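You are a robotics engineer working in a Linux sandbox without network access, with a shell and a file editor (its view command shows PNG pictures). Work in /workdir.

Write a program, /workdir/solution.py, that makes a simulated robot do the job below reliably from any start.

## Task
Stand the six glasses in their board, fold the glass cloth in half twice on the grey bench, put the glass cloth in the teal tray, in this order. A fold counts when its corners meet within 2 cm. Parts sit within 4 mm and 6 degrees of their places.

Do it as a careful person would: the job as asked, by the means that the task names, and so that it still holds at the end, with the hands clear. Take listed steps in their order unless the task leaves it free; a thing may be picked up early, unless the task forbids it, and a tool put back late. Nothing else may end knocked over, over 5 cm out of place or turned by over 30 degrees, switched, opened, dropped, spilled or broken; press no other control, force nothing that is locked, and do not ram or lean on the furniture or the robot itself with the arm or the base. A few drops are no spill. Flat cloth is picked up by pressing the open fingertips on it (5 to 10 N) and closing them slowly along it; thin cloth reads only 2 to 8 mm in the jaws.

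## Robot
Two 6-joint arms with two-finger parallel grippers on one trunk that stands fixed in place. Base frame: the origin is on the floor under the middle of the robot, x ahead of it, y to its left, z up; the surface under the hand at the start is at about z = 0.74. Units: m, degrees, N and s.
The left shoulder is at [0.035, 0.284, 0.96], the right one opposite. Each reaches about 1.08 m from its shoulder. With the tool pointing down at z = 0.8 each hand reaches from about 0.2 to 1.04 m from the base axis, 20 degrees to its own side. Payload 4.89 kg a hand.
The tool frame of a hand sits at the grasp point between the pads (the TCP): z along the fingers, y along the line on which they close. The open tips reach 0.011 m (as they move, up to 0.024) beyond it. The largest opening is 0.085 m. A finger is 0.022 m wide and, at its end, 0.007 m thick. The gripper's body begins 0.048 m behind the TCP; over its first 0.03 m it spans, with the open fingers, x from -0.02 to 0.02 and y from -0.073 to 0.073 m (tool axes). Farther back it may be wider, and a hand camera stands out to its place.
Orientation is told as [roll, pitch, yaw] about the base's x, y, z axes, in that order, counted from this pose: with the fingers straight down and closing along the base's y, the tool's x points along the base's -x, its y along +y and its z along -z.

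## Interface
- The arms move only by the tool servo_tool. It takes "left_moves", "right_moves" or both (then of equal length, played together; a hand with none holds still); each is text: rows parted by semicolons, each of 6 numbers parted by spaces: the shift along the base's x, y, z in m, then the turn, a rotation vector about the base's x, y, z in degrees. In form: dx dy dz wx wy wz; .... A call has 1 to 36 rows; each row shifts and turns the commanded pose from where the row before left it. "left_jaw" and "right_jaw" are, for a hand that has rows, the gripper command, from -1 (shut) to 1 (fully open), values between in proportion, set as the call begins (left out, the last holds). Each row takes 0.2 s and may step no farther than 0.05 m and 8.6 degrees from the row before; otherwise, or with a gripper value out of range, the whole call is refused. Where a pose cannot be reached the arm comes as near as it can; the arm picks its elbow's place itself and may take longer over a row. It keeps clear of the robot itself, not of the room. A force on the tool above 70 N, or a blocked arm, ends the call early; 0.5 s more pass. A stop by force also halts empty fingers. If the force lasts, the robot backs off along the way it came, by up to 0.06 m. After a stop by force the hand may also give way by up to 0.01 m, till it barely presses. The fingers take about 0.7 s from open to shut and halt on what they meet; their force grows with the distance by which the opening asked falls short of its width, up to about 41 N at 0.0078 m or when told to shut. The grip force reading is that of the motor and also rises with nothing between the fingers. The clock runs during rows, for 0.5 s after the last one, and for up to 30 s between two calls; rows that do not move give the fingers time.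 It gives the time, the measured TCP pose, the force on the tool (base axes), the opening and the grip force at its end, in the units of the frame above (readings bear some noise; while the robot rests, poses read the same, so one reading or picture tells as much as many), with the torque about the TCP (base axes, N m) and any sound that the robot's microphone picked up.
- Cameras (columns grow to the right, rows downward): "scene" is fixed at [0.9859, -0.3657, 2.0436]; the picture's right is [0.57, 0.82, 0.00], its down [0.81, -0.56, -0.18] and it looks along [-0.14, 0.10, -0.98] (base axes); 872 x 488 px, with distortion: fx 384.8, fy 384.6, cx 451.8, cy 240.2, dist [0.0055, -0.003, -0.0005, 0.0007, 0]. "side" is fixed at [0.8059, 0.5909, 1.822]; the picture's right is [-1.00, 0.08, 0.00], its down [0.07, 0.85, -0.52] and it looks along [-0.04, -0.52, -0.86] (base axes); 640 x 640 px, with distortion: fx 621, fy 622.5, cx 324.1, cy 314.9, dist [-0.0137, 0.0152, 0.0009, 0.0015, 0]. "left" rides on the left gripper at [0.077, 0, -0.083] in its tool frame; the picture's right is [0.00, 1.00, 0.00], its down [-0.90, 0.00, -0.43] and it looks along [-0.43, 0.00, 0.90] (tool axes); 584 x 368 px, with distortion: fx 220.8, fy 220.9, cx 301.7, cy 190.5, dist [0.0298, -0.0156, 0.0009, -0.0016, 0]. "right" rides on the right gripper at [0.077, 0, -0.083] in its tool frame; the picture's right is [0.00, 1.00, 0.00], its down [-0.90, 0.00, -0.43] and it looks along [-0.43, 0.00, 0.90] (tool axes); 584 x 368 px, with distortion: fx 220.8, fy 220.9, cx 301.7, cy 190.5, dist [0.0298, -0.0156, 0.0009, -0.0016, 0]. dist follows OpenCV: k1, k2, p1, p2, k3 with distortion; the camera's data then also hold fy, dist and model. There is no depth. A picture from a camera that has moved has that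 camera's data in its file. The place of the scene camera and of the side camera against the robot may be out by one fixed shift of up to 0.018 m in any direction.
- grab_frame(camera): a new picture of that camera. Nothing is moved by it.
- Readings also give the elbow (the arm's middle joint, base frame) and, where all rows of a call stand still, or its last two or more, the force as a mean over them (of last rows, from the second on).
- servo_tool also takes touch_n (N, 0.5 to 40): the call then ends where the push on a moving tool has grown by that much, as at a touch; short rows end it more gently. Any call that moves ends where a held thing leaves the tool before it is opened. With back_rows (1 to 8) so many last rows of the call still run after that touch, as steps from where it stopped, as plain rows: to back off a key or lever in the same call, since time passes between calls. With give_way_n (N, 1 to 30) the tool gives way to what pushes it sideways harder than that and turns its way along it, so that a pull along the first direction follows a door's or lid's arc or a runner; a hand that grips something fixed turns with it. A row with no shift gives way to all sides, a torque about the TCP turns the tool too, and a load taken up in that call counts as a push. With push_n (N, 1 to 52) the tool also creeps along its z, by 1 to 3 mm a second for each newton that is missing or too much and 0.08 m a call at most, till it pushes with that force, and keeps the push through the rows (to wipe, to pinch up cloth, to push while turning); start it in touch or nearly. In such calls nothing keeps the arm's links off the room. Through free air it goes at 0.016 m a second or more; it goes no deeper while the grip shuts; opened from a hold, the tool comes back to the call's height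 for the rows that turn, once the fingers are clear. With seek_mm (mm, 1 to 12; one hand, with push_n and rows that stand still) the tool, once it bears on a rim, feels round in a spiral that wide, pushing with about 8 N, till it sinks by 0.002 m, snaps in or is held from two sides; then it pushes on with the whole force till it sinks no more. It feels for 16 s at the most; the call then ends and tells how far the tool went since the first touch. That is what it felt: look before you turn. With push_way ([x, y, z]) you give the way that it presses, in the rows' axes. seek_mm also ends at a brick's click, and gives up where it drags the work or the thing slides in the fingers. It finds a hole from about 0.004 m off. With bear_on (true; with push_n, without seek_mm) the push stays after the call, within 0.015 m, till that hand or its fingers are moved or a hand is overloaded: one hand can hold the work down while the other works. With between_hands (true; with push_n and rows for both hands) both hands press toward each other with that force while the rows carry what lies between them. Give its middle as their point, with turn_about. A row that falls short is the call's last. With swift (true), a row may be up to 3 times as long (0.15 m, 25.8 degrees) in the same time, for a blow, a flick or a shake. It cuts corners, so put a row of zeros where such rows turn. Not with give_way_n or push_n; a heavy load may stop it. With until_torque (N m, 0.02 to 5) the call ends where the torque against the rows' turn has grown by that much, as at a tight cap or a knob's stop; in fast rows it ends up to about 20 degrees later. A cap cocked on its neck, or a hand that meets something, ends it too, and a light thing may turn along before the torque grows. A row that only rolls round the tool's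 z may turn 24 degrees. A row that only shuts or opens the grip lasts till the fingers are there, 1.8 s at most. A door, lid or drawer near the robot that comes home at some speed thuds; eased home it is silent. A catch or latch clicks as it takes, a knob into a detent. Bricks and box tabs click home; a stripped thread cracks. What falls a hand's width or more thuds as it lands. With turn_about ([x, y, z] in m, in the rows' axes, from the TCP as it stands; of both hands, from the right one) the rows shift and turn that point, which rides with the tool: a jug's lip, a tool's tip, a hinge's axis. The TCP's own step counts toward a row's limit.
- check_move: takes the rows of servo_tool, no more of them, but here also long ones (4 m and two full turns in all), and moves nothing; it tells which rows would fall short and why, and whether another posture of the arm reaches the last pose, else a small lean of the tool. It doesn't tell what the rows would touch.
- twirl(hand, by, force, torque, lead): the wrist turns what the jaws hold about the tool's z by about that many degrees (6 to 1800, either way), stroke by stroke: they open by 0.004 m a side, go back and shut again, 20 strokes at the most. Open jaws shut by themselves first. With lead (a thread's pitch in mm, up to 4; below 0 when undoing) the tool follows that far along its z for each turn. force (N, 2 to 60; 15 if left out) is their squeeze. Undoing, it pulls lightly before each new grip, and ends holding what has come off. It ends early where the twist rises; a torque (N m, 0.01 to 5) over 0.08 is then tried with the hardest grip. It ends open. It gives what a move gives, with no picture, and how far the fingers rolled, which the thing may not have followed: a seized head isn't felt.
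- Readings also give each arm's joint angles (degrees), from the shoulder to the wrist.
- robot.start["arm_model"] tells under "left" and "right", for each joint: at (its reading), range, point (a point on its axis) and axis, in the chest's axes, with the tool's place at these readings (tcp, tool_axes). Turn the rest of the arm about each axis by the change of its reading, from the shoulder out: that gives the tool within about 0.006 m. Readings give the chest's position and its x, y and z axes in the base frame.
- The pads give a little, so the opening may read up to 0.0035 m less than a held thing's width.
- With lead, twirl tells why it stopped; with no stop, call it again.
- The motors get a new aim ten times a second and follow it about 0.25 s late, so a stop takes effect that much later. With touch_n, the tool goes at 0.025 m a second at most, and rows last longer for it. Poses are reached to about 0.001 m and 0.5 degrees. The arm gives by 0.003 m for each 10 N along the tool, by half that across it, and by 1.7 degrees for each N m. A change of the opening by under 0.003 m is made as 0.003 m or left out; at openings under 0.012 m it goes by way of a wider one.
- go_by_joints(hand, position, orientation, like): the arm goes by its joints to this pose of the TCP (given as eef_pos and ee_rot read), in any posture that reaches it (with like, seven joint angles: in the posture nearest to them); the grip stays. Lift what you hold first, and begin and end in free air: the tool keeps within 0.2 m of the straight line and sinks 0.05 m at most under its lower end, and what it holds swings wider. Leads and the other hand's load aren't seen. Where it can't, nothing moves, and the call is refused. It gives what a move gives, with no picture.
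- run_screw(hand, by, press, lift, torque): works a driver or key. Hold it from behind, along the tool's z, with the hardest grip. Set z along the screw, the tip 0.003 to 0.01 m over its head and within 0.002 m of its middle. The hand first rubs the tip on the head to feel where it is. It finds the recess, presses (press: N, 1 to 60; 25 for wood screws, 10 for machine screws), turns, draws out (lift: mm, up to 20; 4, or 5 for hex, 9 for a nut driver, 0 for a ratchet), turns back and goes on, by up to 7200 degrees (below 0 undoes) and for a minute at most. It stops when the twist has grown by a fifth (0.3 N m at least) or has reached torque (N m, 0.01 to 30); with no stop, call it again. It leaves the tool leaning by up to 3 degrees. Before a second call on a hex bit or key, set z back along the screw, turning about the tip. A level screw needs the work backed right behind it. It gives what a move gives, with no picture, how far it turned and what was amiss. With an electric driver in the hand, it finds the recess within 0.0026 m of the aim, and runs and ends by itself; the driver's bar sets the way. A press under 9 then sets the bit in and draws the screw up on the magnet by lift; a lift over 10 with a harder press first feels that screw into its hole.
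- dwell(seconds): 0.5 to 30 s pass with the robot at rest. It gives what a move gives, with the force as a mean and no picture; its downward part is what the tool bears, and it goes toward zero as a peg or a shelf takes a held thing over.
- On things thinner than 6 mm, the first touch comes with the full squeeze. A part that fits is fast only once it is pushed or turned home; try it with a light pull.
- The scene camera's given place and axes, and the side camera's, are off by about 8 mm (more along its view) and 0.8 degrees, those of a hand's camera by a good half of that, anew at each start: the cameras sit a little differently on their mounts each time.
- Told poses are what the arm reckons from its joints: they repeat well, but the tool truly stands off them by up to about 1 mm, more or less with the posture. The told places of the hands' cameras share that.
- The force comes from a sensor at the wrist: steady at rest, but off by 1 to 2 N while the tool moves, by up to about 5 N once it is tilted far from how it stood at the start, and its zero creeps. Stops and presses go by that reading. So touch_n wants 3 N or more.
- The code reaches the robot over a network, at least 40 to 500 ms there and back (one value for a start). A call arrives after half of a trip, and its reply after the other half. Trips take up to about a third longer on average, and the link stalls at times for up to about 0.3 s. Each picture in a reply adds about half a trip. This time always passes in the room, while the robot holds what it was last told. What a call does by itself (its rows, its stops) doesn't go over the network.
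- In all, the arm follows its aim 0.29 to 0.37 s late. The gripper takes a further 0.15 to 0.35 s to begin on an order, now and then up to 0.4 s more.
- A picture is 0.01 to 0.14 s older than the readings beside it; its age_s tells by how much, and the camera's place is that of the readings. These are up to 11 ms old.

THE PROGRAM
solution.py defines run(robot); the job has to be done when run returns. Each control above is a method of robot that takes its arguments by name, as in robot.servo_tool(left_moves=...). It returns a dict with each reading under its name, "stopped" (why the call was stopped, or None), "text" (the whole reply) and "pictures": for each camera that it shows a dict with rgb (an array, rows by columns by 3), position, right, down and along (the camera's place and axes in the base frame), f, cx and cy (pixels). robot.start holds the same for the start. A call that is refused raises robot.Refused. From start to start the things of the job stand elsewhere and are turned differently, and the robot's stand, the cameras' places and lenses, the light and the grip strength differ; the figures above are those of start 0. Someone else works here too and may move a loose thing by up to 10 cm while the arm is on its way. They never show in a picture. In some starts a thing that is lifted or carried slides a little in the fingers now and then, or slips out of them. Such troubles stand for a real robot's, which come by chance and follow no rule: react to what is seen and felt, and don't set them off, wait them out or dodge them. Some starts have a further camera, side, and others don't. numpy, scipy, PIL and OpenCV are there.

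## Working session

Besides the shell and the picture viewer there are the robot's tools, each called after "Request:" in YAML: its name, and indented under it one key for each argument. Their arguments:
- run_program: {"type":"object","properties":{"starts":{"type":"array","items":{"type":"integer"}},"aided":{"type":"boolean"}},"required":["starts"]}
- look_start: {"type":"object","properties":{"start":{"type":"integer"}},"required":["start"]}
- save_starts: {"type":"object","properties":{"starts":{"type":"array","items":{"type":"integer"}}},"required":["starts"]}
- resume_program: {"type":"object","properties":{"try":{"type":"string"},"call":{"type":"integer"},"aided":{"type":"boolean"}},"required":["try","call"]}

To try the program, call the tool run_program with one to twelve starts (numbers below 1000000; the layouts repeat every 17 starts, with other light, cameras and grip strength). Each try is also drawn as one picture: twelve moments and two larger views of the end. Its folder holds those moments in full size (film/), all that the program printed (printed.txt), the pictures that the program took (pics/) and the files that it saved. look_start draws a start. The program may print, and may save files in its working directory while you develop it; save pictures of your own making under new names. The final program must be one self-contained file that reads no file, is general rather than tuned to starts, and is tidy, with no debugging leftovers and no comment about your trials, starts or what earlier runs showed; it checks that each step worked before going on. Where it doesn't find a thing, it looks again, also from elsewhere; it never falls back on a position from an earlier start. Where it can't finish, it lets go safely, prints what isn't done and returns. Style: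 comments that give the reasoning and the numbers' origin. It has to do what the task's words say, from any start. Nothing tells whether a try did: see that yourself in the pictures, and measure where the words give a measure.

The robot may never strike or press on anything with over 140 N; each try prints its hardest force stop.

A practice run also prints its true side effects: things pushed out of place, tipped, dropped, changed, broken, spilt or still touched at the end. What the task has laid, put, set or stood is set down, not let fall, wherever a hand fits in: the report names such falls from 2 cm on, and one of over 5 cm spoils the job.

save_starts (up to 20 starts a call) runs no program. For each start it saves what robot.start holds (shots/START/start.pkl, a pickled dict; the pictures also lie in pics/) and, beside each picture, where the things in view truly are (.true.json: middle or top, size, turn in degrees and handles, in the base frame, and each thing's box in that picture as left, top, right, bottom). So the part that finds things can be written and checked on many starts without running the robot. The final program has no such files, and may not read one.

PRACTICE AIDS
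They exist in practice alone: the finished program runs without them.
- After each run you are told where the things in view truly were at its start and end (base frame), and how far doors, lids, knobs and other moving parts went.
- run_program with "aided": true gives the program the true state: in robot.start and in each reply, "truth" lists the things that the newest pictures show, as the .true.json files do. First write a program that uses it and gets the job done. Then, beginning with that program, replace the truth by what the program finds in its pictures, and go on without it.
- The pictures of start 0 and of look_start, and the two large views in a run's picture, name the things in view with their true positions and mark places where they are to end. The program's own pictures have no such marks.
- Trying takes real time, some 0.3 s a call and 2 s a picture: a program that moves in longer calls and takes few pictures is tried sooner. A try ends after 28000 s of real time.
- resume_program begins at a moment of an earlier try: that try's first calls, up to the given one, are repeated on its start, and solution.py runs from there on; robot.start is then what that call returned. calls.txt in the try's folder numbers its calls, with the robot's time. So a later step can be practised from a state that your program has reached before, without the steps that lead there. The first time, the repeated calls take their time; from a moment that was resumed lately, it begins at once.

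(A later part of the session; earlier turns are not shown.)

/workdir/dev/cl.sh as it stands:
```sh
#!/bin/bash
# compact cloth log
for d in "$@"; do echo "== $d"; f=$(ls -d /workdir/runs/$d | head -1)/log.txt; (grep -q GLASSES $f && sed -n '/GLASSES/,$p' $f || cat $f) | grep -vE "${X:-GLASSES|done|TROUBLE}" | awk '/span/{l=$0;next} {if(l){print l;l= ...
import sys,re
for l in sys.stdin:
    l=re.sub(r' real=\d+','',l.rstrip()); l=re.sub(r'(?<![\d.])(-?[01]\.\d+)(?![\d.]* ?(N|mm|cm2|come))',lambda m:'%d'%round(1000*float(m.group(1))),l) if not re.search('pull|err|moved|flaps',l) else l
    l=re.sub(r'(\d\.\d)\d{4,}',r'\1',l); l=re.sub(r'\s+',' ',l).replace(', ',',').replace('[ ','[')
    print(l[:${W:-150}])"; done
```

Request:
run_program:
  starts: [18,25,28,34,36,37,38,40,47,48,49,50]
  aided: true

```text
start 18: the program crashed; ended at 259 s after 131 calls; force stops 0; side effects: none; picture: runs/046_start18/film.png
truly, at the start (base frame, m): tasting board middle [0.835, 0.023, 0.75], turned -95.0 degrees; tasting glass middle [0.5, 0.268, 0.77], turned -143.0 degrees; tasting glass middle [0.587, 0.037, 0.77], turned 98.0 degrees; tasting glass middle [0.764, 0.247, 0.77], turned 125.0 degrees; tasting glass middle [0.544, 0.368, 0.77], turned 25.0 degrees; tasting glass middle [0.661, 0.151, 0.77], turned 177.0 degrees; tasting glass middle [0.784, 0.344, 0.77], turned 136.0 degrees; glass cloth middle [0.636, -0.231, 0.761], its own corners [[0.627, -0.133, 0.755], [0.708, -0.169, 0.742], [0.681, -0.213, 0.808], [0.557, -0.341, 0.741]], 24% lying open; grey bench top [0.78, -0.15, 0.74], turned -90.0 degrees; linen tray top [0.743, -0.47, 0.744], turned -89.0 degrees; teal tray middle [0.743, -0.47, 0.752], turned -89.0 degrees
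truly, at the end (base frame, m): tasting board middle [0.835, 0.023, 0.75], turned -95.0 degrees; tasting glass middle [0.804, 0.026, 0.776], turned -140.0 degrees; tasting glass middle [0.798, -0.037, 0.776], turned 98.0 degrees; tasting glass middle [0.867, 0.02, 0.776], turned 125.0 degrees; tasting glass middle [0.809, 0.09, 0.776], turned 25.0 degrees; tasting glass middle [0.862, -0.044, 0.776], turned 177.0 degrees; tasting glass middle [0.873, 0.083, 0.776], turned 136.0 degrees; glass cloth middle [0.636, -0.231, 0.761], its own corners [[0.627, -0.133, 0.755], [0.708, -0.169, 0.742], [0.681, -0.213, 0.808], [0.557, -0.341, 0.741]], 24% lying open; grey bench top [0.78, -0.15, 0.74], turned -90.0 degrees; linen tray top [0.743, -0.47, 0.744], turned -89.0 degrees; teal tray middle [0.743, -0.47, 0.752], turned -89.0 degrees
!mishap the cloth cannot be reached
Traceback (most recent call last):
  File "solution.py", line 1797, in run
    C=Cloth(A,E,B); C.fold_and_put_away()
                    ~~~~~~~~~~~~~~~~~~~^^
  File "solution.py", line 1302, in fold_and_put_away
    self.fold_along(self.spread())
                    ~~~~~~~~~~~^^
  File "solution.py", line 1322, in spread
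    sheet = self.find()
  File "solution.py", line 1778, in _bounded
    r=self.arms.robot; self.t0=getattr(self,'t0',r.t); s=_find(self)
                                                         ~~~~~^^^^^^
  File "solution.py", line 1471, in find
    arms.travel({h: self.eyes.viewpoint(h, at(middle + [0.0, 0.16 * SIDE[h]], TOP), distance, 0.0)
    ~~~~~~~~~~~^^^^^^^^^^^^^^^^^^^^^^^^^^^^^^^^^^^^^^^^^^^^^^^^^^^^^^^^^^^^^^^^^^^^^^^^^^^^^^^^^^^
  File "solution.py", line 270, in travel
    ways = {h: [lifted(h, self.aim[h]), lifted(h, p), p] for h, p in goals.items()}
                                        ~~~~~~^^^^^^
  File "solution.py", line 267, in lifted
    higher = self.linkage[hand].eased(at(p, clear), (0, 0, 0), p[5], p[3:5]) if p[2] < clear else None
                                                                                ~^^^
TypeError: 'NoneType' object is not subscriptable

start 25: the program ran to its end; ended at 610 s after 310 calls; force stops 0; side effects: none; picture: runs/046_start25/film.png
truly, at the start (base frame, m): tasting board middle [1.088, 0.204, 0.75], turned 81.0 degrees; tasting glass middle [0.725, 0.057, 0.77], turned 22.0 degrees; tasting glass middle [0.771, 0.211, 0.77], turned -41.0 degrees; tasting glass middle [0.94, 0.311, 0.77], turned -54.0 degrees; tasting glass middle [0.709, 0.341, 0.77], turned 93.0 degrees; tasting glass middle [0.847, 0.316, 0.77], turned -154.0 degrees; tasting glass middle [0.667, 0.15, 0.77], turned 0.0 degrees; glass cloth middle [0.778, -0.061, 0.76], its own corners [[0.795, 0.048, 0.744], [0.844, -0.031, 0.741], [0.831, -0.075, 0.784], [0.607, -0.096, 0.741]], 26% lying open; grey bench top [0.93, -0.05, 0.74], turned -90.0 degrees; linen tray top [0.819, -0.345, 0.744], turned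 -91.0 degrees; teal tray middle [0.819, -0.345, 0.752], turned -91.0 degrees
truly, at the end (base frame, m): tasting board middle [1.051, 0.21, 0.75], turned 81.0 degrees; tasting glass middle [1.03, 0.277, 0.776], turned 27.0 degrees; tasting glass middle [1.083, 0.204, 0.776], turned -48.0 degrees; tasting glass middle [1.073, 0.141, 0.776], turned -59.0 degrees; tasting glass middle [1.02, 0.214, 0.776], turned 93.0 degrees; tasting glass middle [1.094, 0.269, 0.776], turned -153.0 degrees; tasting glass middle [1.009, 0.15, 0.776], turned 4.0 degrees; glass cloth middle [0.83, -0.328, 0.749], its own corners [[0.713, -0.381, 0.752], [0.711, -0.369, 0.749], [0.707, -0.362, 0.754], [0.727, -0.371, 0.756]], 27% lying open; grey bench top [0.93, -0.05, 0.74], turned -90.0 degrees; linen tray top [0.819, -0.345, 0.744], turned -91.0 degrees; teal tray middle [0.819, -0.345, 0.752], turned -91.0 degrees
!mishap stopped in row 16 (right hand): the held thing left the tool; the commanded pose is now the measured one
done 310 609.6

start 28: the program ran to its end; ended at 441 s after 236 calls; force stops 1, the hardest at 70 N; side effects: glass cloth is still touched; picture: runs/046_start28/film.png
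truly, at the start (base frame, m): tasting board middle [0.918, 0.196, 0.75], turned 166.0 degrees; tasting glass middle [0.876, 0.495, 0.77], turned 108.0 degrees; tasting glass middle [0.693, 0.308, 0.77], turned -154.0 degrees; tasting glass middle [0.68, 0.193, 0.77], turned 78.0 degrees; tasting glass middle [0.696, 0.404, 0.77], turned 50.0 degrees; tasting glass middle [0.615, 0.529, 0.77], turned -95.0 degrees; tasting glass middle [0.917, 0.394, 0.77], turned -169.0 degrees; glass cloth middle [0.772, -0.035, 0.761], its own corners [[0.76, 0.072, 0.75], [0.822, 0.009, 0.741], [0.804, -0.022, 0.783], [0.684, -0.133, 0.741]], 24% lying open; grey bench top [0.88, 0.0, 0.74], turned -90.0 degrees; linen tray top [0.749, -0.398, 0.744], turned -99.0 degrees; teal tray middle [0.749, -0.398, 0.752], turned -99.0 degrees
truly, at the end (base frame, m): tasting board middle [0.918, 0.196, 0.75], turned 166.0 degrees; tasting glass middle [0.988, 0.211, 0.776], turned 108.0 degrees; tasting glass middle [0.926, 0.226, 0.776], turned -153.0 degrees; tasting glass middle [0.911, 0.166, 0.776], turned 82.0 degrees; tasting glass middle [0.849, 0.181, 0.776], turned 53.0 degrees; tasting glass middle [0.865, 0.242, 0.776], turned -95.0 degrees; tasting glass middle [0.973, 0.15, 0.776], turned -173.0 degrees; glass cloth middle [0.663, -0.156, 0.856], its own corners [[0.63, -0.231, 0.745], [0.659, -0.069, 0.741], [0.698, -0.203, 0.829], [0.655, -0.21, 1.038]], 12% lying open; grey bench top [0.88, 0.0, 0.74], turned -90.0 degrees; linen tray top [0.749, -0.398, 0.744], turned -99.0 degrees; teal tray middle [0.749, -0.398, 0.752], turned -99.0 degrees
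!mishap the cloth slipped from the fingers
TROUBLE an arm was stopped on its way: stopped in row 12 (left hand): the force on the tool passed its limit at 70 N (the readings are from after the stop); the commanded pose is now the measured one
done 236 441.2

start 34: the program ran to its end; ended at 603 s after 331 calls; force stops 0; side effects: none; picture: runs/046_start34/film.png
truly, at the start (base frame, m): tasting board middle [0.894, 0.166, 0.75], turned -154.0 degrees; tasting glass middle [0.617, -0.039, 0.77], turned -131.0 degrees; tasting glass middle [0.7, 0.235, 0.77], turned 172.0 degrees; tasting glass middle [0.541, 0.29, 0.77], turned -137.0 degrees; tasting glass middle [0.581, 0.105, 0.77], turned -35.0 degrees; tasting glass middle [0.692, 0.316, 0.77], turned -8.0 degrees; tasting glass middle [0.746, -0.007, 0.77], turned -59.0 degrees; glass cloth middle [0.657, -0.157, 0.761], its own corners [[0.655, -0.059, 0.755], [0.741, -0.106, 0.742], [0.697, -0.146, 0.794], [0.507, -0.246, 0.744]], 26% lying open; grey bench top [0.83, -0.15, 0.74], turned -90.0 degrees; linen tray top [0.722, -0.43, 0.744], turned -93.0 degrees; teal tray middle [0.722, -0.43, 0.752], turned -93.0 degrees
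truly, at the end (base frame, m): tasting board middle [0.894, 0.166, 0.75], turned -154.0 degrees; tasting glass middle [0.851, 0.11, 0.776], turned -132.0 degrees; tasting glass middle [0.965, 0.166, 0.776], turned 172.0 degrees; tasting glass middle [0.823, 0.167, 0.776], turned -137.0 degrees; tasting glass middle [0.881, 0.195, 0.776], turned -35.0 degrees; tasting glass middle [0.937, 0.224, 0.776], turned -7.0 degrees; tasting glass middle [0.907, 0.138, 0.776], turned -59.0 degrees; glass cloth middle [0.638, 0.006, 0.745], its own corners [[0.54, -0.061, 0.741], [0.532, -0.05, 0.741], [0.531, -0.058, 0.741], [0.532, -0.063, 0.751]], 25% lying open; grey bench top [0.83, -0.15, 0.74], turned -90.0 degrees; linen tray top [0.722, -0.43, 0.744], turned -93.0 degrees
!mishap stopped in row 10 (right hand): the held thing left the tool; the commanded pose is now the measured one
TROUBLE out of dev time
done 331 602.9

start 36: the program ran to its end; ended at 272 s after 180 calls; force stops 0; side effects: none; picture: runs/046_start36/film.png
truly, at the start (base frame, m): tasting board middle [0.833, 0.342, 0.75], turned 157.0 degrees; tasting glass middle [0.593, 0.562, 0.77], turned 136.0 degrees; tasting glass middle [0.509, 0.332, 0.77], turned -74.0 degrees; tasting glass middle [0.515, 0.234, 0.77], turned -79.0 degrees; tasting glass middle [0.587, 0.458, 0.77], turned -24.0 degrees; tasting glass middle [0.5, 0.462, 0.77], turned 110.0 degrees; tasting glass middle [0.715, 0.194, 0.77], turned 75.0 degrees; glass cloth middle [0.621, 0.023, 0.762], its own corners [[0.606, 0.121, 0.758], [0.689, 0.069, 0.742], [0.659, 0.037, 0.802], [0.529, -0.084, 0.741]], 24% lying open; grey bench top [0.78, 0.05, 0.74], turned -90.0 degrees; linen tray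 top [0.714, -0.316, 0.744], turned -113.0 degrees; teal tray middle [0.714, -0.316, 0.752], turned -113.0 degrees
truly, at the end (base frame, m): tasting board middle [0.833, 0.342, 0.75], turned 157.0 degrees; tasting glass middle [0.846, 0.371, 0.776], turned 136.0 degrees; tasting glass middle [0.821, 0.313, 0.776], turned -74.0 degrees; tasting glass middle [0.762, 0.337, 0.776], turned -79.0 degrees; tasting glass middle [0.881, 0.287, 0.776], turned -23.0 degrees; tasting glass middle [0.787, 0.396, 0.776], turned 111.0 degrees; tasting glass middle [0.905, 0.347, 0.776], turned 75.0 degrees; glass cloth middle [0.621, 0.023, 0.762], its own corners [[0.606, 0.121, 0.758], [0.689, 0.069, 0.742], [0.659, 0.037, 0.802], [0.529, -0.084, 0.741]], 24% lying open; grey bench top [0.78, 0.05, 0.74], turned -90.0 degrees; linen tray top [0.714, -0.316, 0.744], turned -113.0 degrees; teal tray middle [0.714, -0.316, 0.752], turned -113.0 degrees
!mishap the cloth cannot be reached
!mishap the cloth cannot be reached
!mishap the cloth cannot be reached
!mishap the cloth cannot be reached
!mishap the cloth cannot be reached
!mishap the cloth cannot be reached
!mishap the cloth cannot be reached
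!mishap the cloth cannot be reached
TROUBLE the cloth could not be folded
done 180 271.2

start 37: the program ran to its end; ended at 585 s after 335 calls; force stops 0; side effects: none; picture: runs/046_start37/film.png
truly, at the start (base frame, m): tasting board middle [0.916, 0.388, 0.75], turned 165.0 degrees; tasting glass middle [0.629, 0.261, 0.77], turned -47.0 degrees; tasting glass middle [0.908, 0.243, 0.77], turned 74.0 degrees; tasting glass middle [0.833, 0.11, 0.77], turned -156.0 degrees; tasting glass middle [0.706, 0.118, 0.77], turned -37.0 degrees; tasting glass middle [0.708, 0.327, 0.77], turned 107.0 degrees; tasting glass middle [0.69, 0.443, 0.77], turned 165.0 degrees; glass cloth middle [0.832, -0.084, 0.76], its own corners [[0.799, 0.018, 0.756], [0.896, -0.015, 0.742], [0.862, -0.078, 0.783], [0.759, -0.196, 0.742]], 27% lying open; grey bench top [0.88, -0.05, 0.74], turned -90.0 degrees; linen tray top [0.853, -0.368, 0.744], turned -69.0 degrees
truly, at the end (base frame, m): tasting board middle [0.917, 0.388, 0.75], turned 165.0 degrees; tasting glass middle [0.863, 0.435, 0.776], turned -47.0 degrees; tasting glass middle [0.987, 0.402, 0.776], turned 74.0 degrees; tasting glass middle [0.908, 0.356, 0.776], turned -157.0 degrees; tasting glass middle [0.847, 0.372, 0.776], turned -37.0 degrees; tasting glass middle [0.969, 0.34, 0.776], turned 107.0 degrees; tasting glass middle [0.925, 0.418, 0.776], turned 165.0 degrees; glass cloth middle [0.85, -0.353, 0.748], its own corners [[0.921, -0.242, 0.75], [0.904, -0.244, 0.746], [0.9, -0.244, 0.751], [0.921, -0.247, 0.75]], 26% lying open; grey bench top [0.88, -0.05, 0.74], turned -90.0 degrees; linen tray top [0.853, -0.368, 0.744], turned -69.0 degrees; teal tray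 middle [0.853, -0.368, 0.752], turned -69.0 degrees
!mishap stopped in row 4 (right hand): the held thing left the tool; the commanded pose is now the measured one
!mishap stopped in row 4 (right hand): the held thing left the tool; the commanded pose is now the measured one
done 335 585.3

start 38: the program ran to its end; ended at 599 s after 303 calls; force stops 0; side effects: none; picture: runs/046_start38/film.png
truly, at the start (base frame, m): tasting board middle [0.838, 0.305, 0.75], turned -98.0 degrees; tasting glass middle [0.586, 0.304, 0.77], turned 46.0 degrees; tasting glass middle [0.591, 0.197, 0.77], turned -105.0 degrees; tasting glass middle [0.646, 0.047, 0.77], turned -151.0 degrees; tasting glass middle [0.681, 0.407, 0.77], turned 93.0 degrees; tasting glass middle [0.683, 0.308, 0.77], turned -146.0 degrees; tasting glass middle [0.69, 0.129, 0.77], turned 54.0 degrees; glass cloth middle [0.743, -0.121, 0.761], its own corners [[0.756, -0.017, 0.757], [0.821, -0.086, 0.742], [0.796, -0.139, 0.777], [0.582, -0.183, 0.742]], 27% lying open; grey bench top [0.88, -0.05, 0.74], turned -90.0 degrees; linen tray top [0.81, -0.441, 0.744], turned -73.0 degrees
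truly, at the end (base frame, m): tasting board middle [0.838, 0.306, 0.75], turned -98.0 degrees; tasting glass middle [0.807, 0.311, 0.776], turned 46.0 degrees; tasting glass middle [0.797, 0.248, 0.776], turned -105.0 degrees; tasting glass middle [0.815, 0.375, 0.776], turned -151.0 degrees; tasting glass middle [0.878, 0.365, 0.776], turned 93.0 degrees; tasting glass middle [0.87, 0.302, 0.776], turned -147.0 degrees; tasting glass middle [0.86, 0.239, 0.776], turned 54.0 degrees; glass cloth middle [0.802, -0.438, 0.751], its own corners [[0.856, -0.314, 0.746], [0.858, -0.316, 0.745], [0.893, -0.383, 0.745], [0.896, -0.422, 0.745]], 26% lying open; grey bench top [0.88, -0.05, 0.74], turned -90.0 degrees; linen tray top [0.81, -0.441, 0.744], turned -73.0 degrees; teal tray middle [0.81, -0.441, 0.752], turned -73.0 degrees
!mishap there is no room to pinch the cloth
done 303 598.2

start 40: the program ran to its end; ended at 588 s after 311 calls; force stops 0; side effects: none; picture: runs/046_start40/film.png
truly, at the start (base frame, m): tasting board middle [0.811, 0.241, 0.75], turned 75.0 degrees; tasting glass middle [0.653, 0.187, 0.77], turned -9.0 degrees; tasting glass middle [0.509, 0.193, 0.77], turned 164.0 degrees; tasting glass middle [0.494, 0.325, 0.77], turned -158.0 degrees; tasting glass middle [0.538, 0.423, 0.77], turned 93.0 degrees; tasting glass middle [0.619, 0.421, 0.77], turned 130.0 degrees; tasting glass middle [0.665, 0.047, 0.77], turned -128.0 degrees; glass cloth middle [0.655, -0.153, 0.76], its own corners [[0.635, -0.05, 0.754], [0.726, -0.095, 0.742], [0.684, -0.134, 0.787], [0.541, -0.268, 0.749]], 26% lying open; grey bench top [0.78, -0.1, 0.74], turned -90.0 degrees; linen tray top [0.651, -0.414, 0.744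], turned -103.0 degrees; teal tray middle [0.651, -0.414, 0.752], turned -103.0 degrees
truly, at the end (base frame, m): tasting board middle [0.811, 0.241, 0.75], turned 75.0 degrees; tasting glass middle [0.843, 0.233, 0.776], turned -9.0 degrees; tasting glass middle [0.782, 0.25, 0.776], turned 163.0 degrees; tasting glass middle [0.764, 0.188, 0.776], turned -158.0 degrees; tasting glass middle [0.797, 0.312, 0.776], turned 93.0 degrees; tasting glass middle [0.859, 0.295, 0.776], turned 130.0 degrees; tasting glass middle [0.826, 0.172, 0.776], turned -128.0 degrees; glass cloth middle [0.849, -0.258, 0.756], its own corners [[0.835, -0.234, 0.741], [0.817, -0.24, 0.741], [0.841, -0.232, 0.747], [0.841, -0.206, 0.741]], 20% lying open; grey bench top [0.78, -0.1, 0.74], turned -90.0 degrees; linen tray top [0.651, -0.414, 0.744], turned -103.0 degrees
!mishap the cloth slipped from the fingers
TROUBLE out of dev time
done 311 587.8

start 47: the program ran to its end; ended at 538 s after 281 calls; force stops 0; side effects: none; picture: runs/046_start47/film.png
truly, at the start (base frame, m): tasting board middle [0.737, 0.31, 0.75], turned -180.0 degrees; tasting glass middle [0.53, 0.127, 0.77], turned 22.0 degrees; tasting glass middle [0.524, 0.303, 0.77], turned 49.0 degrees; tasting glass middle [0.538, 0.222, 0.77], turned -60.0 degrees; tasting glass middle [0.586, 0.404, 0.77], turned -4.0 degrees; tasting glass middle [0.487, 0.446, 0.77], turned 46.0 degrees; tasting glass middle [0.633, 0.189, 0.77], turned 57.0 degrees; glass cloth middle [0.656, 0.014, 0.76], its own corners [[0.661, 0.115, 0.752], [0.726, 0.056, 0.742], [0.669, 0.001, 0.787], [0.541, -0.053, 0.743]], 26% lying open; grey bench top [0.78, 0.0, 0.74], turned -90.0 degrees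; linen tray top [0.773, -0.403, 0.744], turned -102.0 degrees
truly, at the end (base frame, m): tasting board middle [0.737, 0.31, 0.75], turned -180.0 degrees; tasting glass middle [0.674, 0.278, 0.776], turned 22.0 degrees; tasting glass middle [0.738, 0.342, 0.776], turned 49.0 degrees; tasting glass middle [0.738, 0.279, 0.776], turned -60.0 degrees; tasting glass middle [0.802, 0.343, 0.776], turned -4.0 degrees; tasting glass middle [0.674, 0.342, 0.776], turned 46.0 degrees; tasting glass middle [0.802, 0.279, 0.776], turned 57.0 degrees; glass cloth middle [0.774, -0.4, 0.748], its own corners [[0.654, -0.432, 0.747], [0.657, -0.433, 0.752], [0.659, -0.437, 0.745], [0.653, -0.434, 0.745]], 25% lying open; grey bench top [0.78, 0.0, 0.74], turned -90.0 degrees; linen tray top [0.775, -0.403, 0.744], turned -102.0 degrees; teal tray middle [0.775, -0.403, 0.752], turned -102.0 degrees
done 281 537.4

start 48: the program ran to its end; ended at 682 s after 285 calls; force stops 0; side effects: none; picture: runs/046_start48/film.png
truly, at the start (base frame, m): tasting board middle [0.876, 0.12, 0.75], turned -65.0 degrees; tasting glass middle [0.539, 0.299, 0.77], turned 95.0 degrees; tasting glass middle [0.644, 0.114, 0.77], turned -9.0 degrees; tasting glass middle [0.553, 0.135, 0.77], turned -4.0 degrees; tasting glass middle [0.574, 0.4, 0.77], turned 80.0 degrees; tasting glass middle [0.672, 0.49, 0.77], turned -162.0 degrees; tasting glass middle [0.715, 0.344, 0.77], turned -92.0 degrees; glass cloth middle [0.735, -0.101, 0.76], its own corners [[0.751, 0.001, 0.75], [0.813, -0.079, 0.742], [0.763, -0.105, 0.784], [0.615, -0.157, 0.741]], 25% lying open; grey bench top [0.83, -0.05, 0.74], turned -90.0 degrees; linen tray top [0.805, -0.475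, 0.744], turned -93.0 degrees; teal tray middle [0.805, -0.475, 0.752], turned -93.0 degrees
truly, at the end (base frame, m): tasting board middle [0.876, 0.12, 0.75], turned -65.0 degrees; tasting glass middle [0.848, 0.107, 0.776], turned 92.0 degrees; tasting glass middle [0.932, 0.075, 0.776], turned -6.0 degrees; tasting glass middle [0.874, 0.049, 0.776], turned -1.0 degrees; tasting glass middle [0.821, 0.165, 0.776], turned 81.0 degrees; tasting glass middle [0.878, 0.192, 0.776], turned -162.0 degrees; tasting glass middle [0.906, 0.134, 0.776], turned -92.0 degrees; glass cloth middle [0.695, -0.015, 0.743], its own corners [[0.73, 0.245, 0.741], [0.568, 0.115, 0.741], [0.725, -0.281, 0.741], [0.548, -0.123, 0.756]], 55% lying open; grey bench top [0.83, -0.05, 0.74], turned -90.0 degrees; linen tray top [0.805, -0.475, 0.744], turned -93.0 degrees; teal tray middle [0.805, -0.475, 0.752], turned -93.0 degrees
!mishap the hands do not hold the corners that they should
TROUBLE out of dev time
done 285 680.1

start 49: the program ran to its end; ended at 535 s after 287 calls; force stops 0; side effects: none; picture: runs/046_start49/film.png
truly, at the start (base frame, m): tasting board middle [1.043, 0.325, 0.75], turned -11.0 degrees; tasting glass middle [0.814, 0.331, 0.77], turned -97.0 degrees; tasting glass middle [0.658, 0.196, 0.77], turned 71.0 degrees; tasting glass middle [0.811, 0.542, 0.77], turned -35.0 degrees; tasting glass middle [0.723, 0.519, 0.77], turned 46.0 degrees; tasting glass middle [0.86, 0.452, 0.77], turned -24.0 degrees; tasting glass middle [0.705, 0.29, 0.77], turned -51.0 degrees; glass cloth middle [0.78, -0.032, 0.76], its own corners [[0.812, 0.062, 0.747], [0.846, -0.014, 0.741], [0.829, -0.044, 0.756], [0.61, -0.091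, 0.741]], 27% lying open; grey bench top [0.93, 0.05, 0.74], turned -90.0 degrees; linen tray top [0.838, -0.274, 0.744], turned -97.0 degrees; teal tray middle [0.838, -0.274, 0.752], turned -97.0 degrees
truly, at the end (base frame, m): tasting board middle [1.043, 0.325, 0.75], turned -11.0 degrees; tasting glass middle [1.101, 0.281, 0.776], turned -96.0 degrees; tasting glass middle [0.975, 0.305, 0.776], turned 70.0 degrees; tasting glass middle [1.048, 0.356, 0.776], turned -36.0 degrees; tasting glass middle [0.986, 0.368, 0.776], turned 46.0 degrees; tasting glass middle [1.112, 0.344, 0.776], turned -24.0 degrees; tasting glass middle [1.038, 0.293, 0.776], turned -51.0 degrees; glass cloth middle [0.837, -0.267, 0.747], its own corners [[0.724, -0.321, 0.752], [0.716, -0.316, 0.749], [0.721, -0.306, 0.747], [0.723, -0.306, 0.745]], 27% lying open; grey bench top [0.93, 0.05, 0.74], turned -90.0 degrees; linen tray top [0.838, -0.274, 0.744], turned -97.0 degrees; teal tray middle [0.838, -0.274, 0.752], turned -97.0 degrees
done 287 534.6

start 50: the program ran to its end; ended at 539 s after 297 calls; force stops 0; side effects: none; picture: runs/046_start50/film.png
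truly, at the start (base frame, m): tasting board middle [0.9, 0.047, 0.75], turned 78.0 degrees; tasting glass middle [0.579, 0.269, 0.77], turned 174.0 degrees; tasting glass middle [0.638, 0.183, 0.77], turned 113.0 degrees; tasting glass middle [0.689, 0.097, 0.77], turned -173.0 degrees; tasting glass middle [0.887, 0.327, 0.77], turned 121.0 degrees; tasting glass middle [0.767, 0.125, 0.77], turned 70.0 degrees; tasting glass middle [0.651, -0.058, 0.77], turned 99.0 degrees; glass cloth middle [0.686, -0.209, 0.762], its own corners [[0.662, -0.109, 0.753], [0.755, -0.137, 0.742], [0.72, -0.196, 0.793], [0.595, -0.318, 0.741]], 25% lying open; grey bench top [0.88, -0.15, 0.74], turned -90.0 degrees; linen tray top [0.724, -0.484, 0.744], turned -90.0 degrees; teal tray middle [0.724, -0.484, 0.752], turned -90.0 degrees
truly, at the end (base frame, m): tasting board middle [0.9, 0.047, 0.75], turned 78.0 degrees; tasting glass middle [0.883, 0.116, 0.776], turned 174.0 degrees; tasting glass middle [0.87, 0.053, 0.776], turned 113.0 degrees; tasting glass middle [0.933, 0.04, 0.776], turned -168.0 degrees; tasting glass middle [0.946, 0.102, 0.776], turned 121.0 degrees; tasting glass middle [0.918, -0.023, 0.776], turned 71.0 degrees; tasting glass middle [0.857, -0.009, 0.776], turned 98.0 degrees; glass cloth middle [0.721, -0.473, 0.748], its own corners [[0.812, -0.38, 0.757], [0.819, -0.399, 0.751], [0.818, -0.393, 0.751], [0.817, -0.399, 0.745]], 26% lying open; grey bench top [0.88, -0.15, 0.74], turned -90.0 degrees; linen tray top [0.724, -0.484, 0.744], turned -90.0 degrees; teal tray middle [0.724, -0.484, 0.752], turned -90.0 degrees
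done 297 538.5
```

Request:
resume_program:
  try: "043_start12"
  call: 220
  aided: true

```text
start 12: the program ran to its end; ended at 477 s after 58 calls; force stops 0; side effects: none; picture: runs/047_start12/film.png
truly, at the start (base frame, m): tasting board middle [0.809, 0.263, 0.75], turned -27.0 degrees; tasting glass middle [0.522, 0.305, 0.77], turned 127.0 degrees; tasting glass middle [0.651, 0.163, 0.77], turned -5.0 degrees; tasting glass middle [0.59, -0.035, 0.77], turned -42.0 degrees; tasting glass middle [0.559, 0.206, 0.77], turned 0.0 degrees; tasting glass middle [0.699, -0.005, 0.77], turned 46.0 degrees; tasting glass middle [0.606, 0.283, 0.77], turned -37.0 degrees; glass cloth middle [0.647, -0.143, 0.761], its own corners [[0.637, -0.041, 0.75], [0.723, -0.073, 0.742], [0.672, -0.156, 0.782], [0.527, -0.256, 0.744]], 27% lying open; grey bench top [0.78, -0.15, 0.74], turned -90.0 degrees; linen tray top [0.743, -0.516, 0.744], turned -69.0 degrees; teal tray middle [0.743, -0.516, 0.752], turned -69.0 degrees
truly, at the end (base frame, m): tasting board middle [0.809, 0.263, 0.75], turned -27.0 degrees; tasting glass middle [0.766, 0.32, 0.776], turned 127.0 degrees; tasting glass middle [0.88, 0.263, 0.776], turned -5.0 degrees; tasting glass middle [0.737, 0.264, 0.776], turned -42.0 degrees; tasting glass middle [0.794, 0.234, 0.776], turned 0.0 degrees; tasting glass middle [0.852, 0.206, 0.776], turned 46.0 degrees; tasting glass middle [0.823, 0.292, 0.776], turned -34.0 degrees; glass cloth middle [0.579, -0.021, 0.744], its own corners [[0.509, 0.183, 0.741], [0.507, 0.169, 0.742], [0.514, -0.222, 0.748], [0.503, -0.216, 0.741]], 47% lying open; grey bench top [0.78, -0.15, 0.74], turned -90.0 degrees;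 linen tray top [0.743, -0.516, 0.744], turned -69.0 degrees; teal tray middle [0.743, -0.516, 0.752], turned -69.0 degrees
done 58 477.3
```

```bash
cd /workdir && for d in runs/046_* runs/047_*; do echo -n "$d "; grep -o 't=[0-9]* real=[0-9]*' $d/log.txt | sed -n '1p;$p' | tr '\n' ' '; date -r $d/log.txt +%T; done; nproc; cat runs/047_start12/log.txt | paste - - | cut -c1-140
```

```text
runs/046_start18 t=248 real=725 t=248 real=725 03:34:24
runs/046_start25 t=286 real=734 t=607 real=2954 04:12:58
runs/046_start28 t=348 real=935 t=420 real=1411 03:49:07
runs/046_start34 t=194 real=601 t=603 real=3448 04:20:53
runs/046_start36 t=201 real=620 t=271 real=795 03:36:49
runs/046_start37 t=207 real=687 t=582 real=3235 04:16:22
runs/046_start38 t=213 real=692 t=596 real=3317 04:17:42
runs/046_start40 t=197 real=515 t=588 real=3150 04:16:07
runs/046_start47 t=196 real=520 t=535 real=2619 04:07:19
runs/046_start48 t=258 real=736 t=680 real=3712 04:24:11
runs/046_start49 t=284 real=763 t=532 real=2224 04:00:49
runs/046_start50 t=216 real=664 t=536 real=2968 04:11:38
runs/047_start12 05:08:59
2
  pinch w45 right 2.0 mm 5.8 N true [-349 -358   71   59] moved [11 14  1 -3]	   f 5.5 off 0.15
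  pinch w35 right 2.0 mm 8.5 N true [-289 -296  124  108] moved [ 9 11 -2 -8]	   f 8 off 0.09
  pinch w58 right 3.2 mm 8.9 N true [-217 -221  159  145] moved [ 19  22 -26 -26]	   f 8 off 0.03
  pinch w45 right 3.2 mm 9.4 N true [-152 -151  238  224] moved [18 23  0  0]	   f 10 off -0.03
  pinch w35 right 4.7 mm 9.6 N true [-106  -93  296  282] moved [ 3 16  0  0]	   f 10 off -0.09
  pinch w45 right 2.5 mm 8.1 N true [-38 -39 355 341] moved [14  7  0  0]	   f 8 off -0.15
done 58 477.3	
```

```bash
cd /workdir && export X='GLASSES|done|flat\?|flaps|close|lane'; W=160 bash dev/cl.sh 046_start47 046_start49 046_start50
```

```text
== 046_start47
[117 t=196] found [[661,115,752],[726,56,742],[669,1,787],[541,-53,743]] open 260 top 799
 corner [703 85] 58
 pinch w35 right 4.4 mm 8.4 N
[128 t=222] tail [[842,-275,833],[831,-243,932],[638,-162,746],[607,-121,757]] open 250 top 992
 tail [605 -124] 119 length 273
[137 t=241] found [[888,-264,748],[834,-241,758],[640,-163,746],[606,-120,754]] open 290 top 803
 corner [621 -137] -51
 pinch w35 right 2.4 mm 8.1 N
[148 t=274] tail [[618,-104,741],[505,-120,752],[718,-213,758],[857,-244,933]] open 390 top 968
 tail [502 -121] 113 length 369
 pinch w35 left 0.0 mm 8.1 N
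 pinch w39 left 0.7 mm 8.3 N
 pinch w43 left 0.3 mm 7.5 N
 pinch w47 left 3.1 mm 7.7 N
 span 0.504 pull 1.8
[189 t=354] taut [[559,81,867],[568,255,1062],[572,-115,860],[560,-288,1048]] open 170 top 1080
[193 t=366] drawn [[505,101,741],[728,217,741],[450,-85,742],[590,-304,750]] open 570 top 770
[198 t=374] found [[504,113,741],[745,213,741],[453,-81,742],[623,-280,746]] open 570 top 766
 moved? gone 0.0 come 8.7 cm2
 pinch w35 left 3.7 mm 7.5 N right 3.1 mm 8.5 N
 span 0.384 pull 2.4
[212 t=401] taut [[556,182,1060],[562,168,791],[537,-258,834],[547,-234,1077]] open 120 top 1096
[216 t=413] drawn [[731,181,742],[466,163,741],[505,-270,744],[726,-232,755]] open 880 top 774
[221 t=422] found [[747,178,754],[470,165,741],[505,-269,744],[775,-234,768]] open 950 top 768
[221 t=422] line err across/along [-4.4 2.5] [-3.9 2.1] open 0.95 top 0.768
 moved? gone 0.5 come 1.8 cm2
 left aim 1.5 right aim -3.5 pinch w35 left 2.4 mm 8.5 N true [-128 119] moved [17 -13] right 2.4 mm 7.7 N true [-112 130] moved [12 -17]
 left lines -33.0 32.0
 right lines -35.0 35.5
[233 t=439] hung gaps [15 0 10]@[625 174] [35 12 14]@[676 -245] open 110 top 919
[237 t=450] drawn gaps [0 -1 2]@[495 198] [2 0 5]@[491 -237] open 490 top 763
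[242 t=458] found gaps [0 -1 2]@[495 198] [2 0 5]@[491 -237] open 500 top 751
 oversize [1. 2. 5. 4. 7. 7. 8. 8. 10.] [7. 8. 7. 5. 5. 5. 4. 5. 7. 7. 5. 6. 4. 5. 5.]
[243 t=462] centre err along -0.4 across -9.2 open 0.5 top 0.751
 right aim -1.5 pinch w45 right 4.4 mm 7.7 N true [-197 -197 204 203] moved [18 18 -16 -16]
 right lines -35.5 34.0
[253 t=479] hung x[8 0 -11 3] y[1 10 -10 -1] z[-3 1 3 -2] 3D 22 2D 22 at [508 -18 767] open 60 top 990
[257 t=492] drawn x[-1 -2 4 -2] y[-1 3 -1 -1] z[0 4 -3 -2] 3D 10 2D 7 at [480 -22 744] open 240 top 778
[262 t=502] found x[-1 -1 4 -1] y[-1 3 -2 -1] z[0 4 -3 -2] 3D 10 2D 7 at [482 -22 744] open 250 top 773
 oversize [-3. 4. 7. 7. 8. 10. 12. 12. 12.] [-7. 2. 6. 6. 7. 9. 10. 8. 9. 9. 9. 9. 10. 9. 9.]
[268 t=511] round x[-1 -1 4 -1] y[-1 3 -2 -1] z[0 4 -3 -2] 3D 10 2D 7 at [482 -22 744] open 250 top 773
 retaken 3.1 mm
[270 t=514] retaken x[-1 -1 4 -1] y[0 3 -1 -1] z[0 4 -3 -2] 3D 9 2D 6 at [483 -23 744] open 250 top 773
[272 t=521] at rim x[-1 2 0 -2] y[1 1 -4 1] z[0 4 -3 -2] 3D 9 2D 5 at [491 -226 744] open 210 top 822
[274 t=526] laid x[-2 1 3 -3] y[2 1 -3 0] z[0 5 -2 -2] 3D 8 2D 7 at [656 -434 747] open 250 top 777
[279 t=535] found x[-2 1 3 -3] y[2 1 -3 0] z[0 5 -2 -2] 3D 8 2D 7 at [656 -434 747] open 250 top 777
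 oversize [4. 8. 9. 11. 11. 14. 14. 14. 17.] [-1. 4. 5. 7. 7. 9. 8. 9. 8. 8. 8. 8. 8. 7. 7.]
== 046_start49
[153 t=284] found [[812,62,747],[846,-14,741],[829,-44,756],[610,-91,741]] open 270 top 807
 corner [636 -90 ] 3
 pinch w35 right 2.0 mm 8.6 N
[164 t=312] tail [[705,-131,741],[640,-60,747],[955,-38,743],[1011,-132,933]] open 310 top 966
 tail [640 -61] 93 length 364
 pinch w35 left 4.1 mm 8.0 N
 span 0.473 pull 1.9
[185 t=347] taut [[687,132,1005],[705,254,1041],[735,-112,856],[709,-269,1046]] open 210 top 1089
[189 t=359] drawn [[780,330,743],[824,455,741],[631,83,741],[849,-66,741]] open 590 top 775
[194 t=367] found [[773,344,742],[820,465,741],[625,92,741],[843,-33,764]] open 660 top 764
[203 t=376] found [[773,344,742],[820,465,741],[625,92,741],[843,-33,764]] open 660 top 764
 moved? gone 0.0 come 23.7 cm2
 pinch w35 left 3.6 mm 7.7 N right 2.7 mm 8.0 N
 span 0.394 pull 1.6
[216 t=402] taut [[715,194,810],[698,194,1052],[707,-241,1062],[712,-229,797]] open 80 top 1080
[220 t=415] drawn [[634,432,741],[871,423,743],[887,-9,742],[623,-2,743]] open 910 top 759
[225 t=422] found [[634,432,741],[869,421,754],[880,-12,747],[623,-2,743]] open 920 top 755
[225 t=422] line err across/along [-2.1 -1. ] [-6.3 -0.1] open 0.92 top 0.755
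 left aim 5.5 right aim -9.0 pinch w35 left 2.4 mm 7.0 N true [-133 68] moved [18 -16] right 2.4 mm 7.8 N true [-94 132] moved [13 -18]
 left lines -32.0 33.5
 right lines -37.0 34.0
[238 t=438] hung gaps [11 -3 1]@[784 429] [20 -3 9]@[770 -5] open 120 top 918
[242 t=448] drawn gaps [1 2 2]@[641 347] [2 3 4]@[644 -87] open 500 top 762
[247 t=456] found gaps [1 2 2]@[641 347] [2 3 4]@[644 -87] open 510 top 752
 oversize [5. 4. 5. 5. 5. 5. 7. 5. 7.] [7. 6. 7. 7. 7. 7. 5. 4. 4. 2. 2. 2. 4. 5. 4.]
[248 t=460] centre err along -0.3 across -5.4 open 0.51 top 0.752
 right aim -1.0 pinch w45 right 3.2 mm 8.5 N true [-201 -199 199 202] moved [17 16 -18 -17]
 right lines -36.0 32.5
[259 t=477] hung x[-7 2 4 1] y[4 3 2 -10] z[2 -1 -3 2] 3D 16 2D 16 at [661 121 767] open 50 top 989
[263 t=490] drawn x[-4 -1 1 2] y[-10 -7 7 9] z[2 0 -1 -2] 3D 20 2D 20 at [633 107 743] open 260 top 779
[268 t=500] found x[-4 0 2 3] y[-9 -7 8 9] z[2 0 -1 -2] 3D 20 2D 19 at [640 109 743] open 270 top 766
 oversize [13. 11. 10. 10. 11. 9. 12. 10. 12.] [5. 7. 10. 10. 11. 13. 14. 16. 16. 19. 19. 21. 19. 21. 22.]
[274 t=509] round x[-4 -1 1 2] y[-9 -7 8 9] z[2 0 -1 -2] 3D 19 2D 19 at [641 109 743] open 270 top 766
 retaken 2.0 mm
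[276 t=511] retaken x[-1 -2 1 2] y[-9 -7 8 8] z[2 0 -1 -2] 3D 19 2D 18 at [637 110 743] open 260 top 764
[278 t=519] at rim x[-10 -7 7 9] y[-5 1 3 2] z[3 0 -1 -2] 3D 21 2D 20 at [567 -96 743] open 230 top 821
[280 t=524] laid x[3 -5 0 2] y[-9 -4 6 6] z[4 1 -1 -3] 3D 17 2D 15 at [721 -312 748] open 270 top 764
[285 t=532] found x[3 -5 0 2] y[-9 -4 6 6] z[4 1 -1 -3] 3D 17 2D 15 at [721 -312 748] open 270 top 762
 oversize [11. 11. 13. 14. 17. 17. 17. 15. 12.] [5. 8. 8. 10. 11. 11. 13. 13. 13. 13. 16. 16. 17. 17. 20.]
== 046_start50
[131 t=216] found [[662,-109,753],[755,-137,742],[720,-196,793],[595,-318,741]] open 250 top 806
 corner [668 -137] -66
 pinch w35 right 4.4 mm 7.1 N
[142 t=244] tail [[963,-382,920],[949,-391,857],[676,-306,741],[790,-249,741]] open 280 top 982
 tail [678 -304] 101 length 276
[151 t=265] found [[968,-379,741],[961,-455,742],[677,-306,741],[790,-249,741]] open 350 top 801
 corner [705 -307] 5
 pinch w35 right 2.5 mm 8.9 N
[162 t=295] tail [[570,-306,745],[666,-309,741],[971,-375,969],[818,-368,741]] open 280 top 969
 tail [571 -304] 86 length 381
 moved? gone 0.0 come 7.5 cm2
 pinch w35 left 2.1 mm 8.0 N
 span 0.502 pull 1.6
[184 t=330] taut [[658,258,1078],[665,68,852],[657,-301,1077],[645,-92,875]] open 120 top 1080
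[188 t=341] drawn [[798,246,756],[587,69,741],[796,-309,756],[598,-99,741]] open 550 top 759
[193 t=349] found [[803,225,760],[590,64,741],[808,-308,744],[596,-105,741]] open 570 top 765
 moved? gone 0.0 come 17.0 cm2
 pinch w35 left 2.9 mm 7.6 N right 2.5 mm 8.7 N
 span 0.355 pull 1.7
[207 t=375] taut [[662,210,1062],[667,179,854],[638,-240,817],[648,-205,1058]] open 110 top 1078
[211 t=386] drawn [[795,197,745],[590,184,741],[551,-248,741],[790,-213,744]] open 820 top 757
[216 t=393] found [[829,190,741],[590,184,741],[551,-248,741],[821,-214,765]] open 860 top 765
 moved? gone 0.0 come 9.6 cm2
 pinch w35 left 2.9 mm 6.6 N right 2.5 mm 7.1 N
 span 0.398 pull 2.3
[228 t=415] taut [[643,202,816],[647,192,1059],[658,-233,1072],[667,-215,827]] open 120 top 1081
[232 t=426] drawn [[551,197,746],[789,181,745],[801,-241,751],[553,-234,741]] open 870 top 760
[237 t=434] found [[549,197,748],[782,183,744],[800,-241,745],[553,-234,741]] open 880 top 754
[237 t=434] line err across/along [-2.2 4.2] [-2.7 -5.9] open 0.88 top 0.754
 moved? gone 0.0 come 4.9 cm2
 left aim 2.5 right aim -5.5 pinch w35 left 4.0 mm 8.1 N true [-131 68] moved [17 -17] right 2.5 mm 6.8 N true [-82 132] moved [15 -18]
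 left lines -31.5 32.0
 right lines -38.0 34.0
[249 t=451] hung [[693,197,774],[725,162,790],[721,-235,786],[711,-229,774]] open 120 top 919
[253 t=460] drawn gaps [-10 11 6]@[598 194] [2 7 2]@[596 -238] open 490 top 764
[258 t=468] found gaps [-11 9 7]@[596 192] [2 6 2]@[596 -238] open 510 top 756
 oversize [7. 5. 5. 5. 7. 8. 8. 9. 8.] [7. 7. 5. 7. 7. 7. 7. 7. 7. 5. 4. 2. 1. 2. 2.]
[259 t=472] centre err along -0.1 across -7.3 open 0.51 top 0.756
 moved? gone 0.0 come 6.1 cm2
 right aim -1.5 pinch w45 right 3.6 mm 8.1 N true [-200 -194 196 202] moved [15 15 -16 -19]
 right lines -38.0 32.0
[269 t=484] hung x[-21 12 5 5] y[16 -8 -1 -8] z[4 -2 -6 3] 3D 41 2D 40 at [599 -26 774] open 60 top 990
[273 t=496] drawn x[0 0 -1 1] y[-14 6 -1 10] z[3 1 0 -4] 3D 25 2D 24 at [576 -66 745] open 250 top 767
[278 t=505] found x[1 0 -1 1] y[-14 6 -1 10] z[3 1 1 -4] 3D 25 2D 24 at [577 -66 745] open 260 top 759
 oversize [9. 10. 10. 8. 7. 8. 10. 7. 8.] [10. 9. 10. 11. 11. 12. 13. 13. 13. 13. 16. 19. 17. 17. 17.]
 moved? gone 0.0 come 19.8 cm2
[284 t=514] round x[1 0 -1 1] y[-14 6 -1 10] z[3 1 1 -4] 3D 25 2D 24 at [577 -66 745] open 260 top 759
 retaken 3.6 mm
[286 t=516] retaken x[1 0 -1 1] y[-14 6 -1 10] z[3 1 1 -4] 3D 25 2D 24 at [579 -66 745] open 260 top 762
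[288 t=524] at rim x[-13 7 1 6] y[2 0 2 -3] z[5 0 0 -6] 3D 23 2D 20 at [869 -301 747] open 220 top 830
[290 t=528] laid x[-4 2 1 0] y[13 -6 0 -6] z[6 0 0 -6] 3D 23 2D 20 at [816 -393 751] open 250 top 779
[295 t=536] found x[-4 2 1 0] y[13 -6 0 -6] z[6 0 0 -6] 3D 23 2D 20 at [816 -393 751] open 260 top 762
 oversize [11. 8. 8. 8. 8. 8. 11. 9. 8.] [7. 7. 8. 7. 9. 10. 12. 12. 12. 11. 14. 18. 18. 18. 19.]
```

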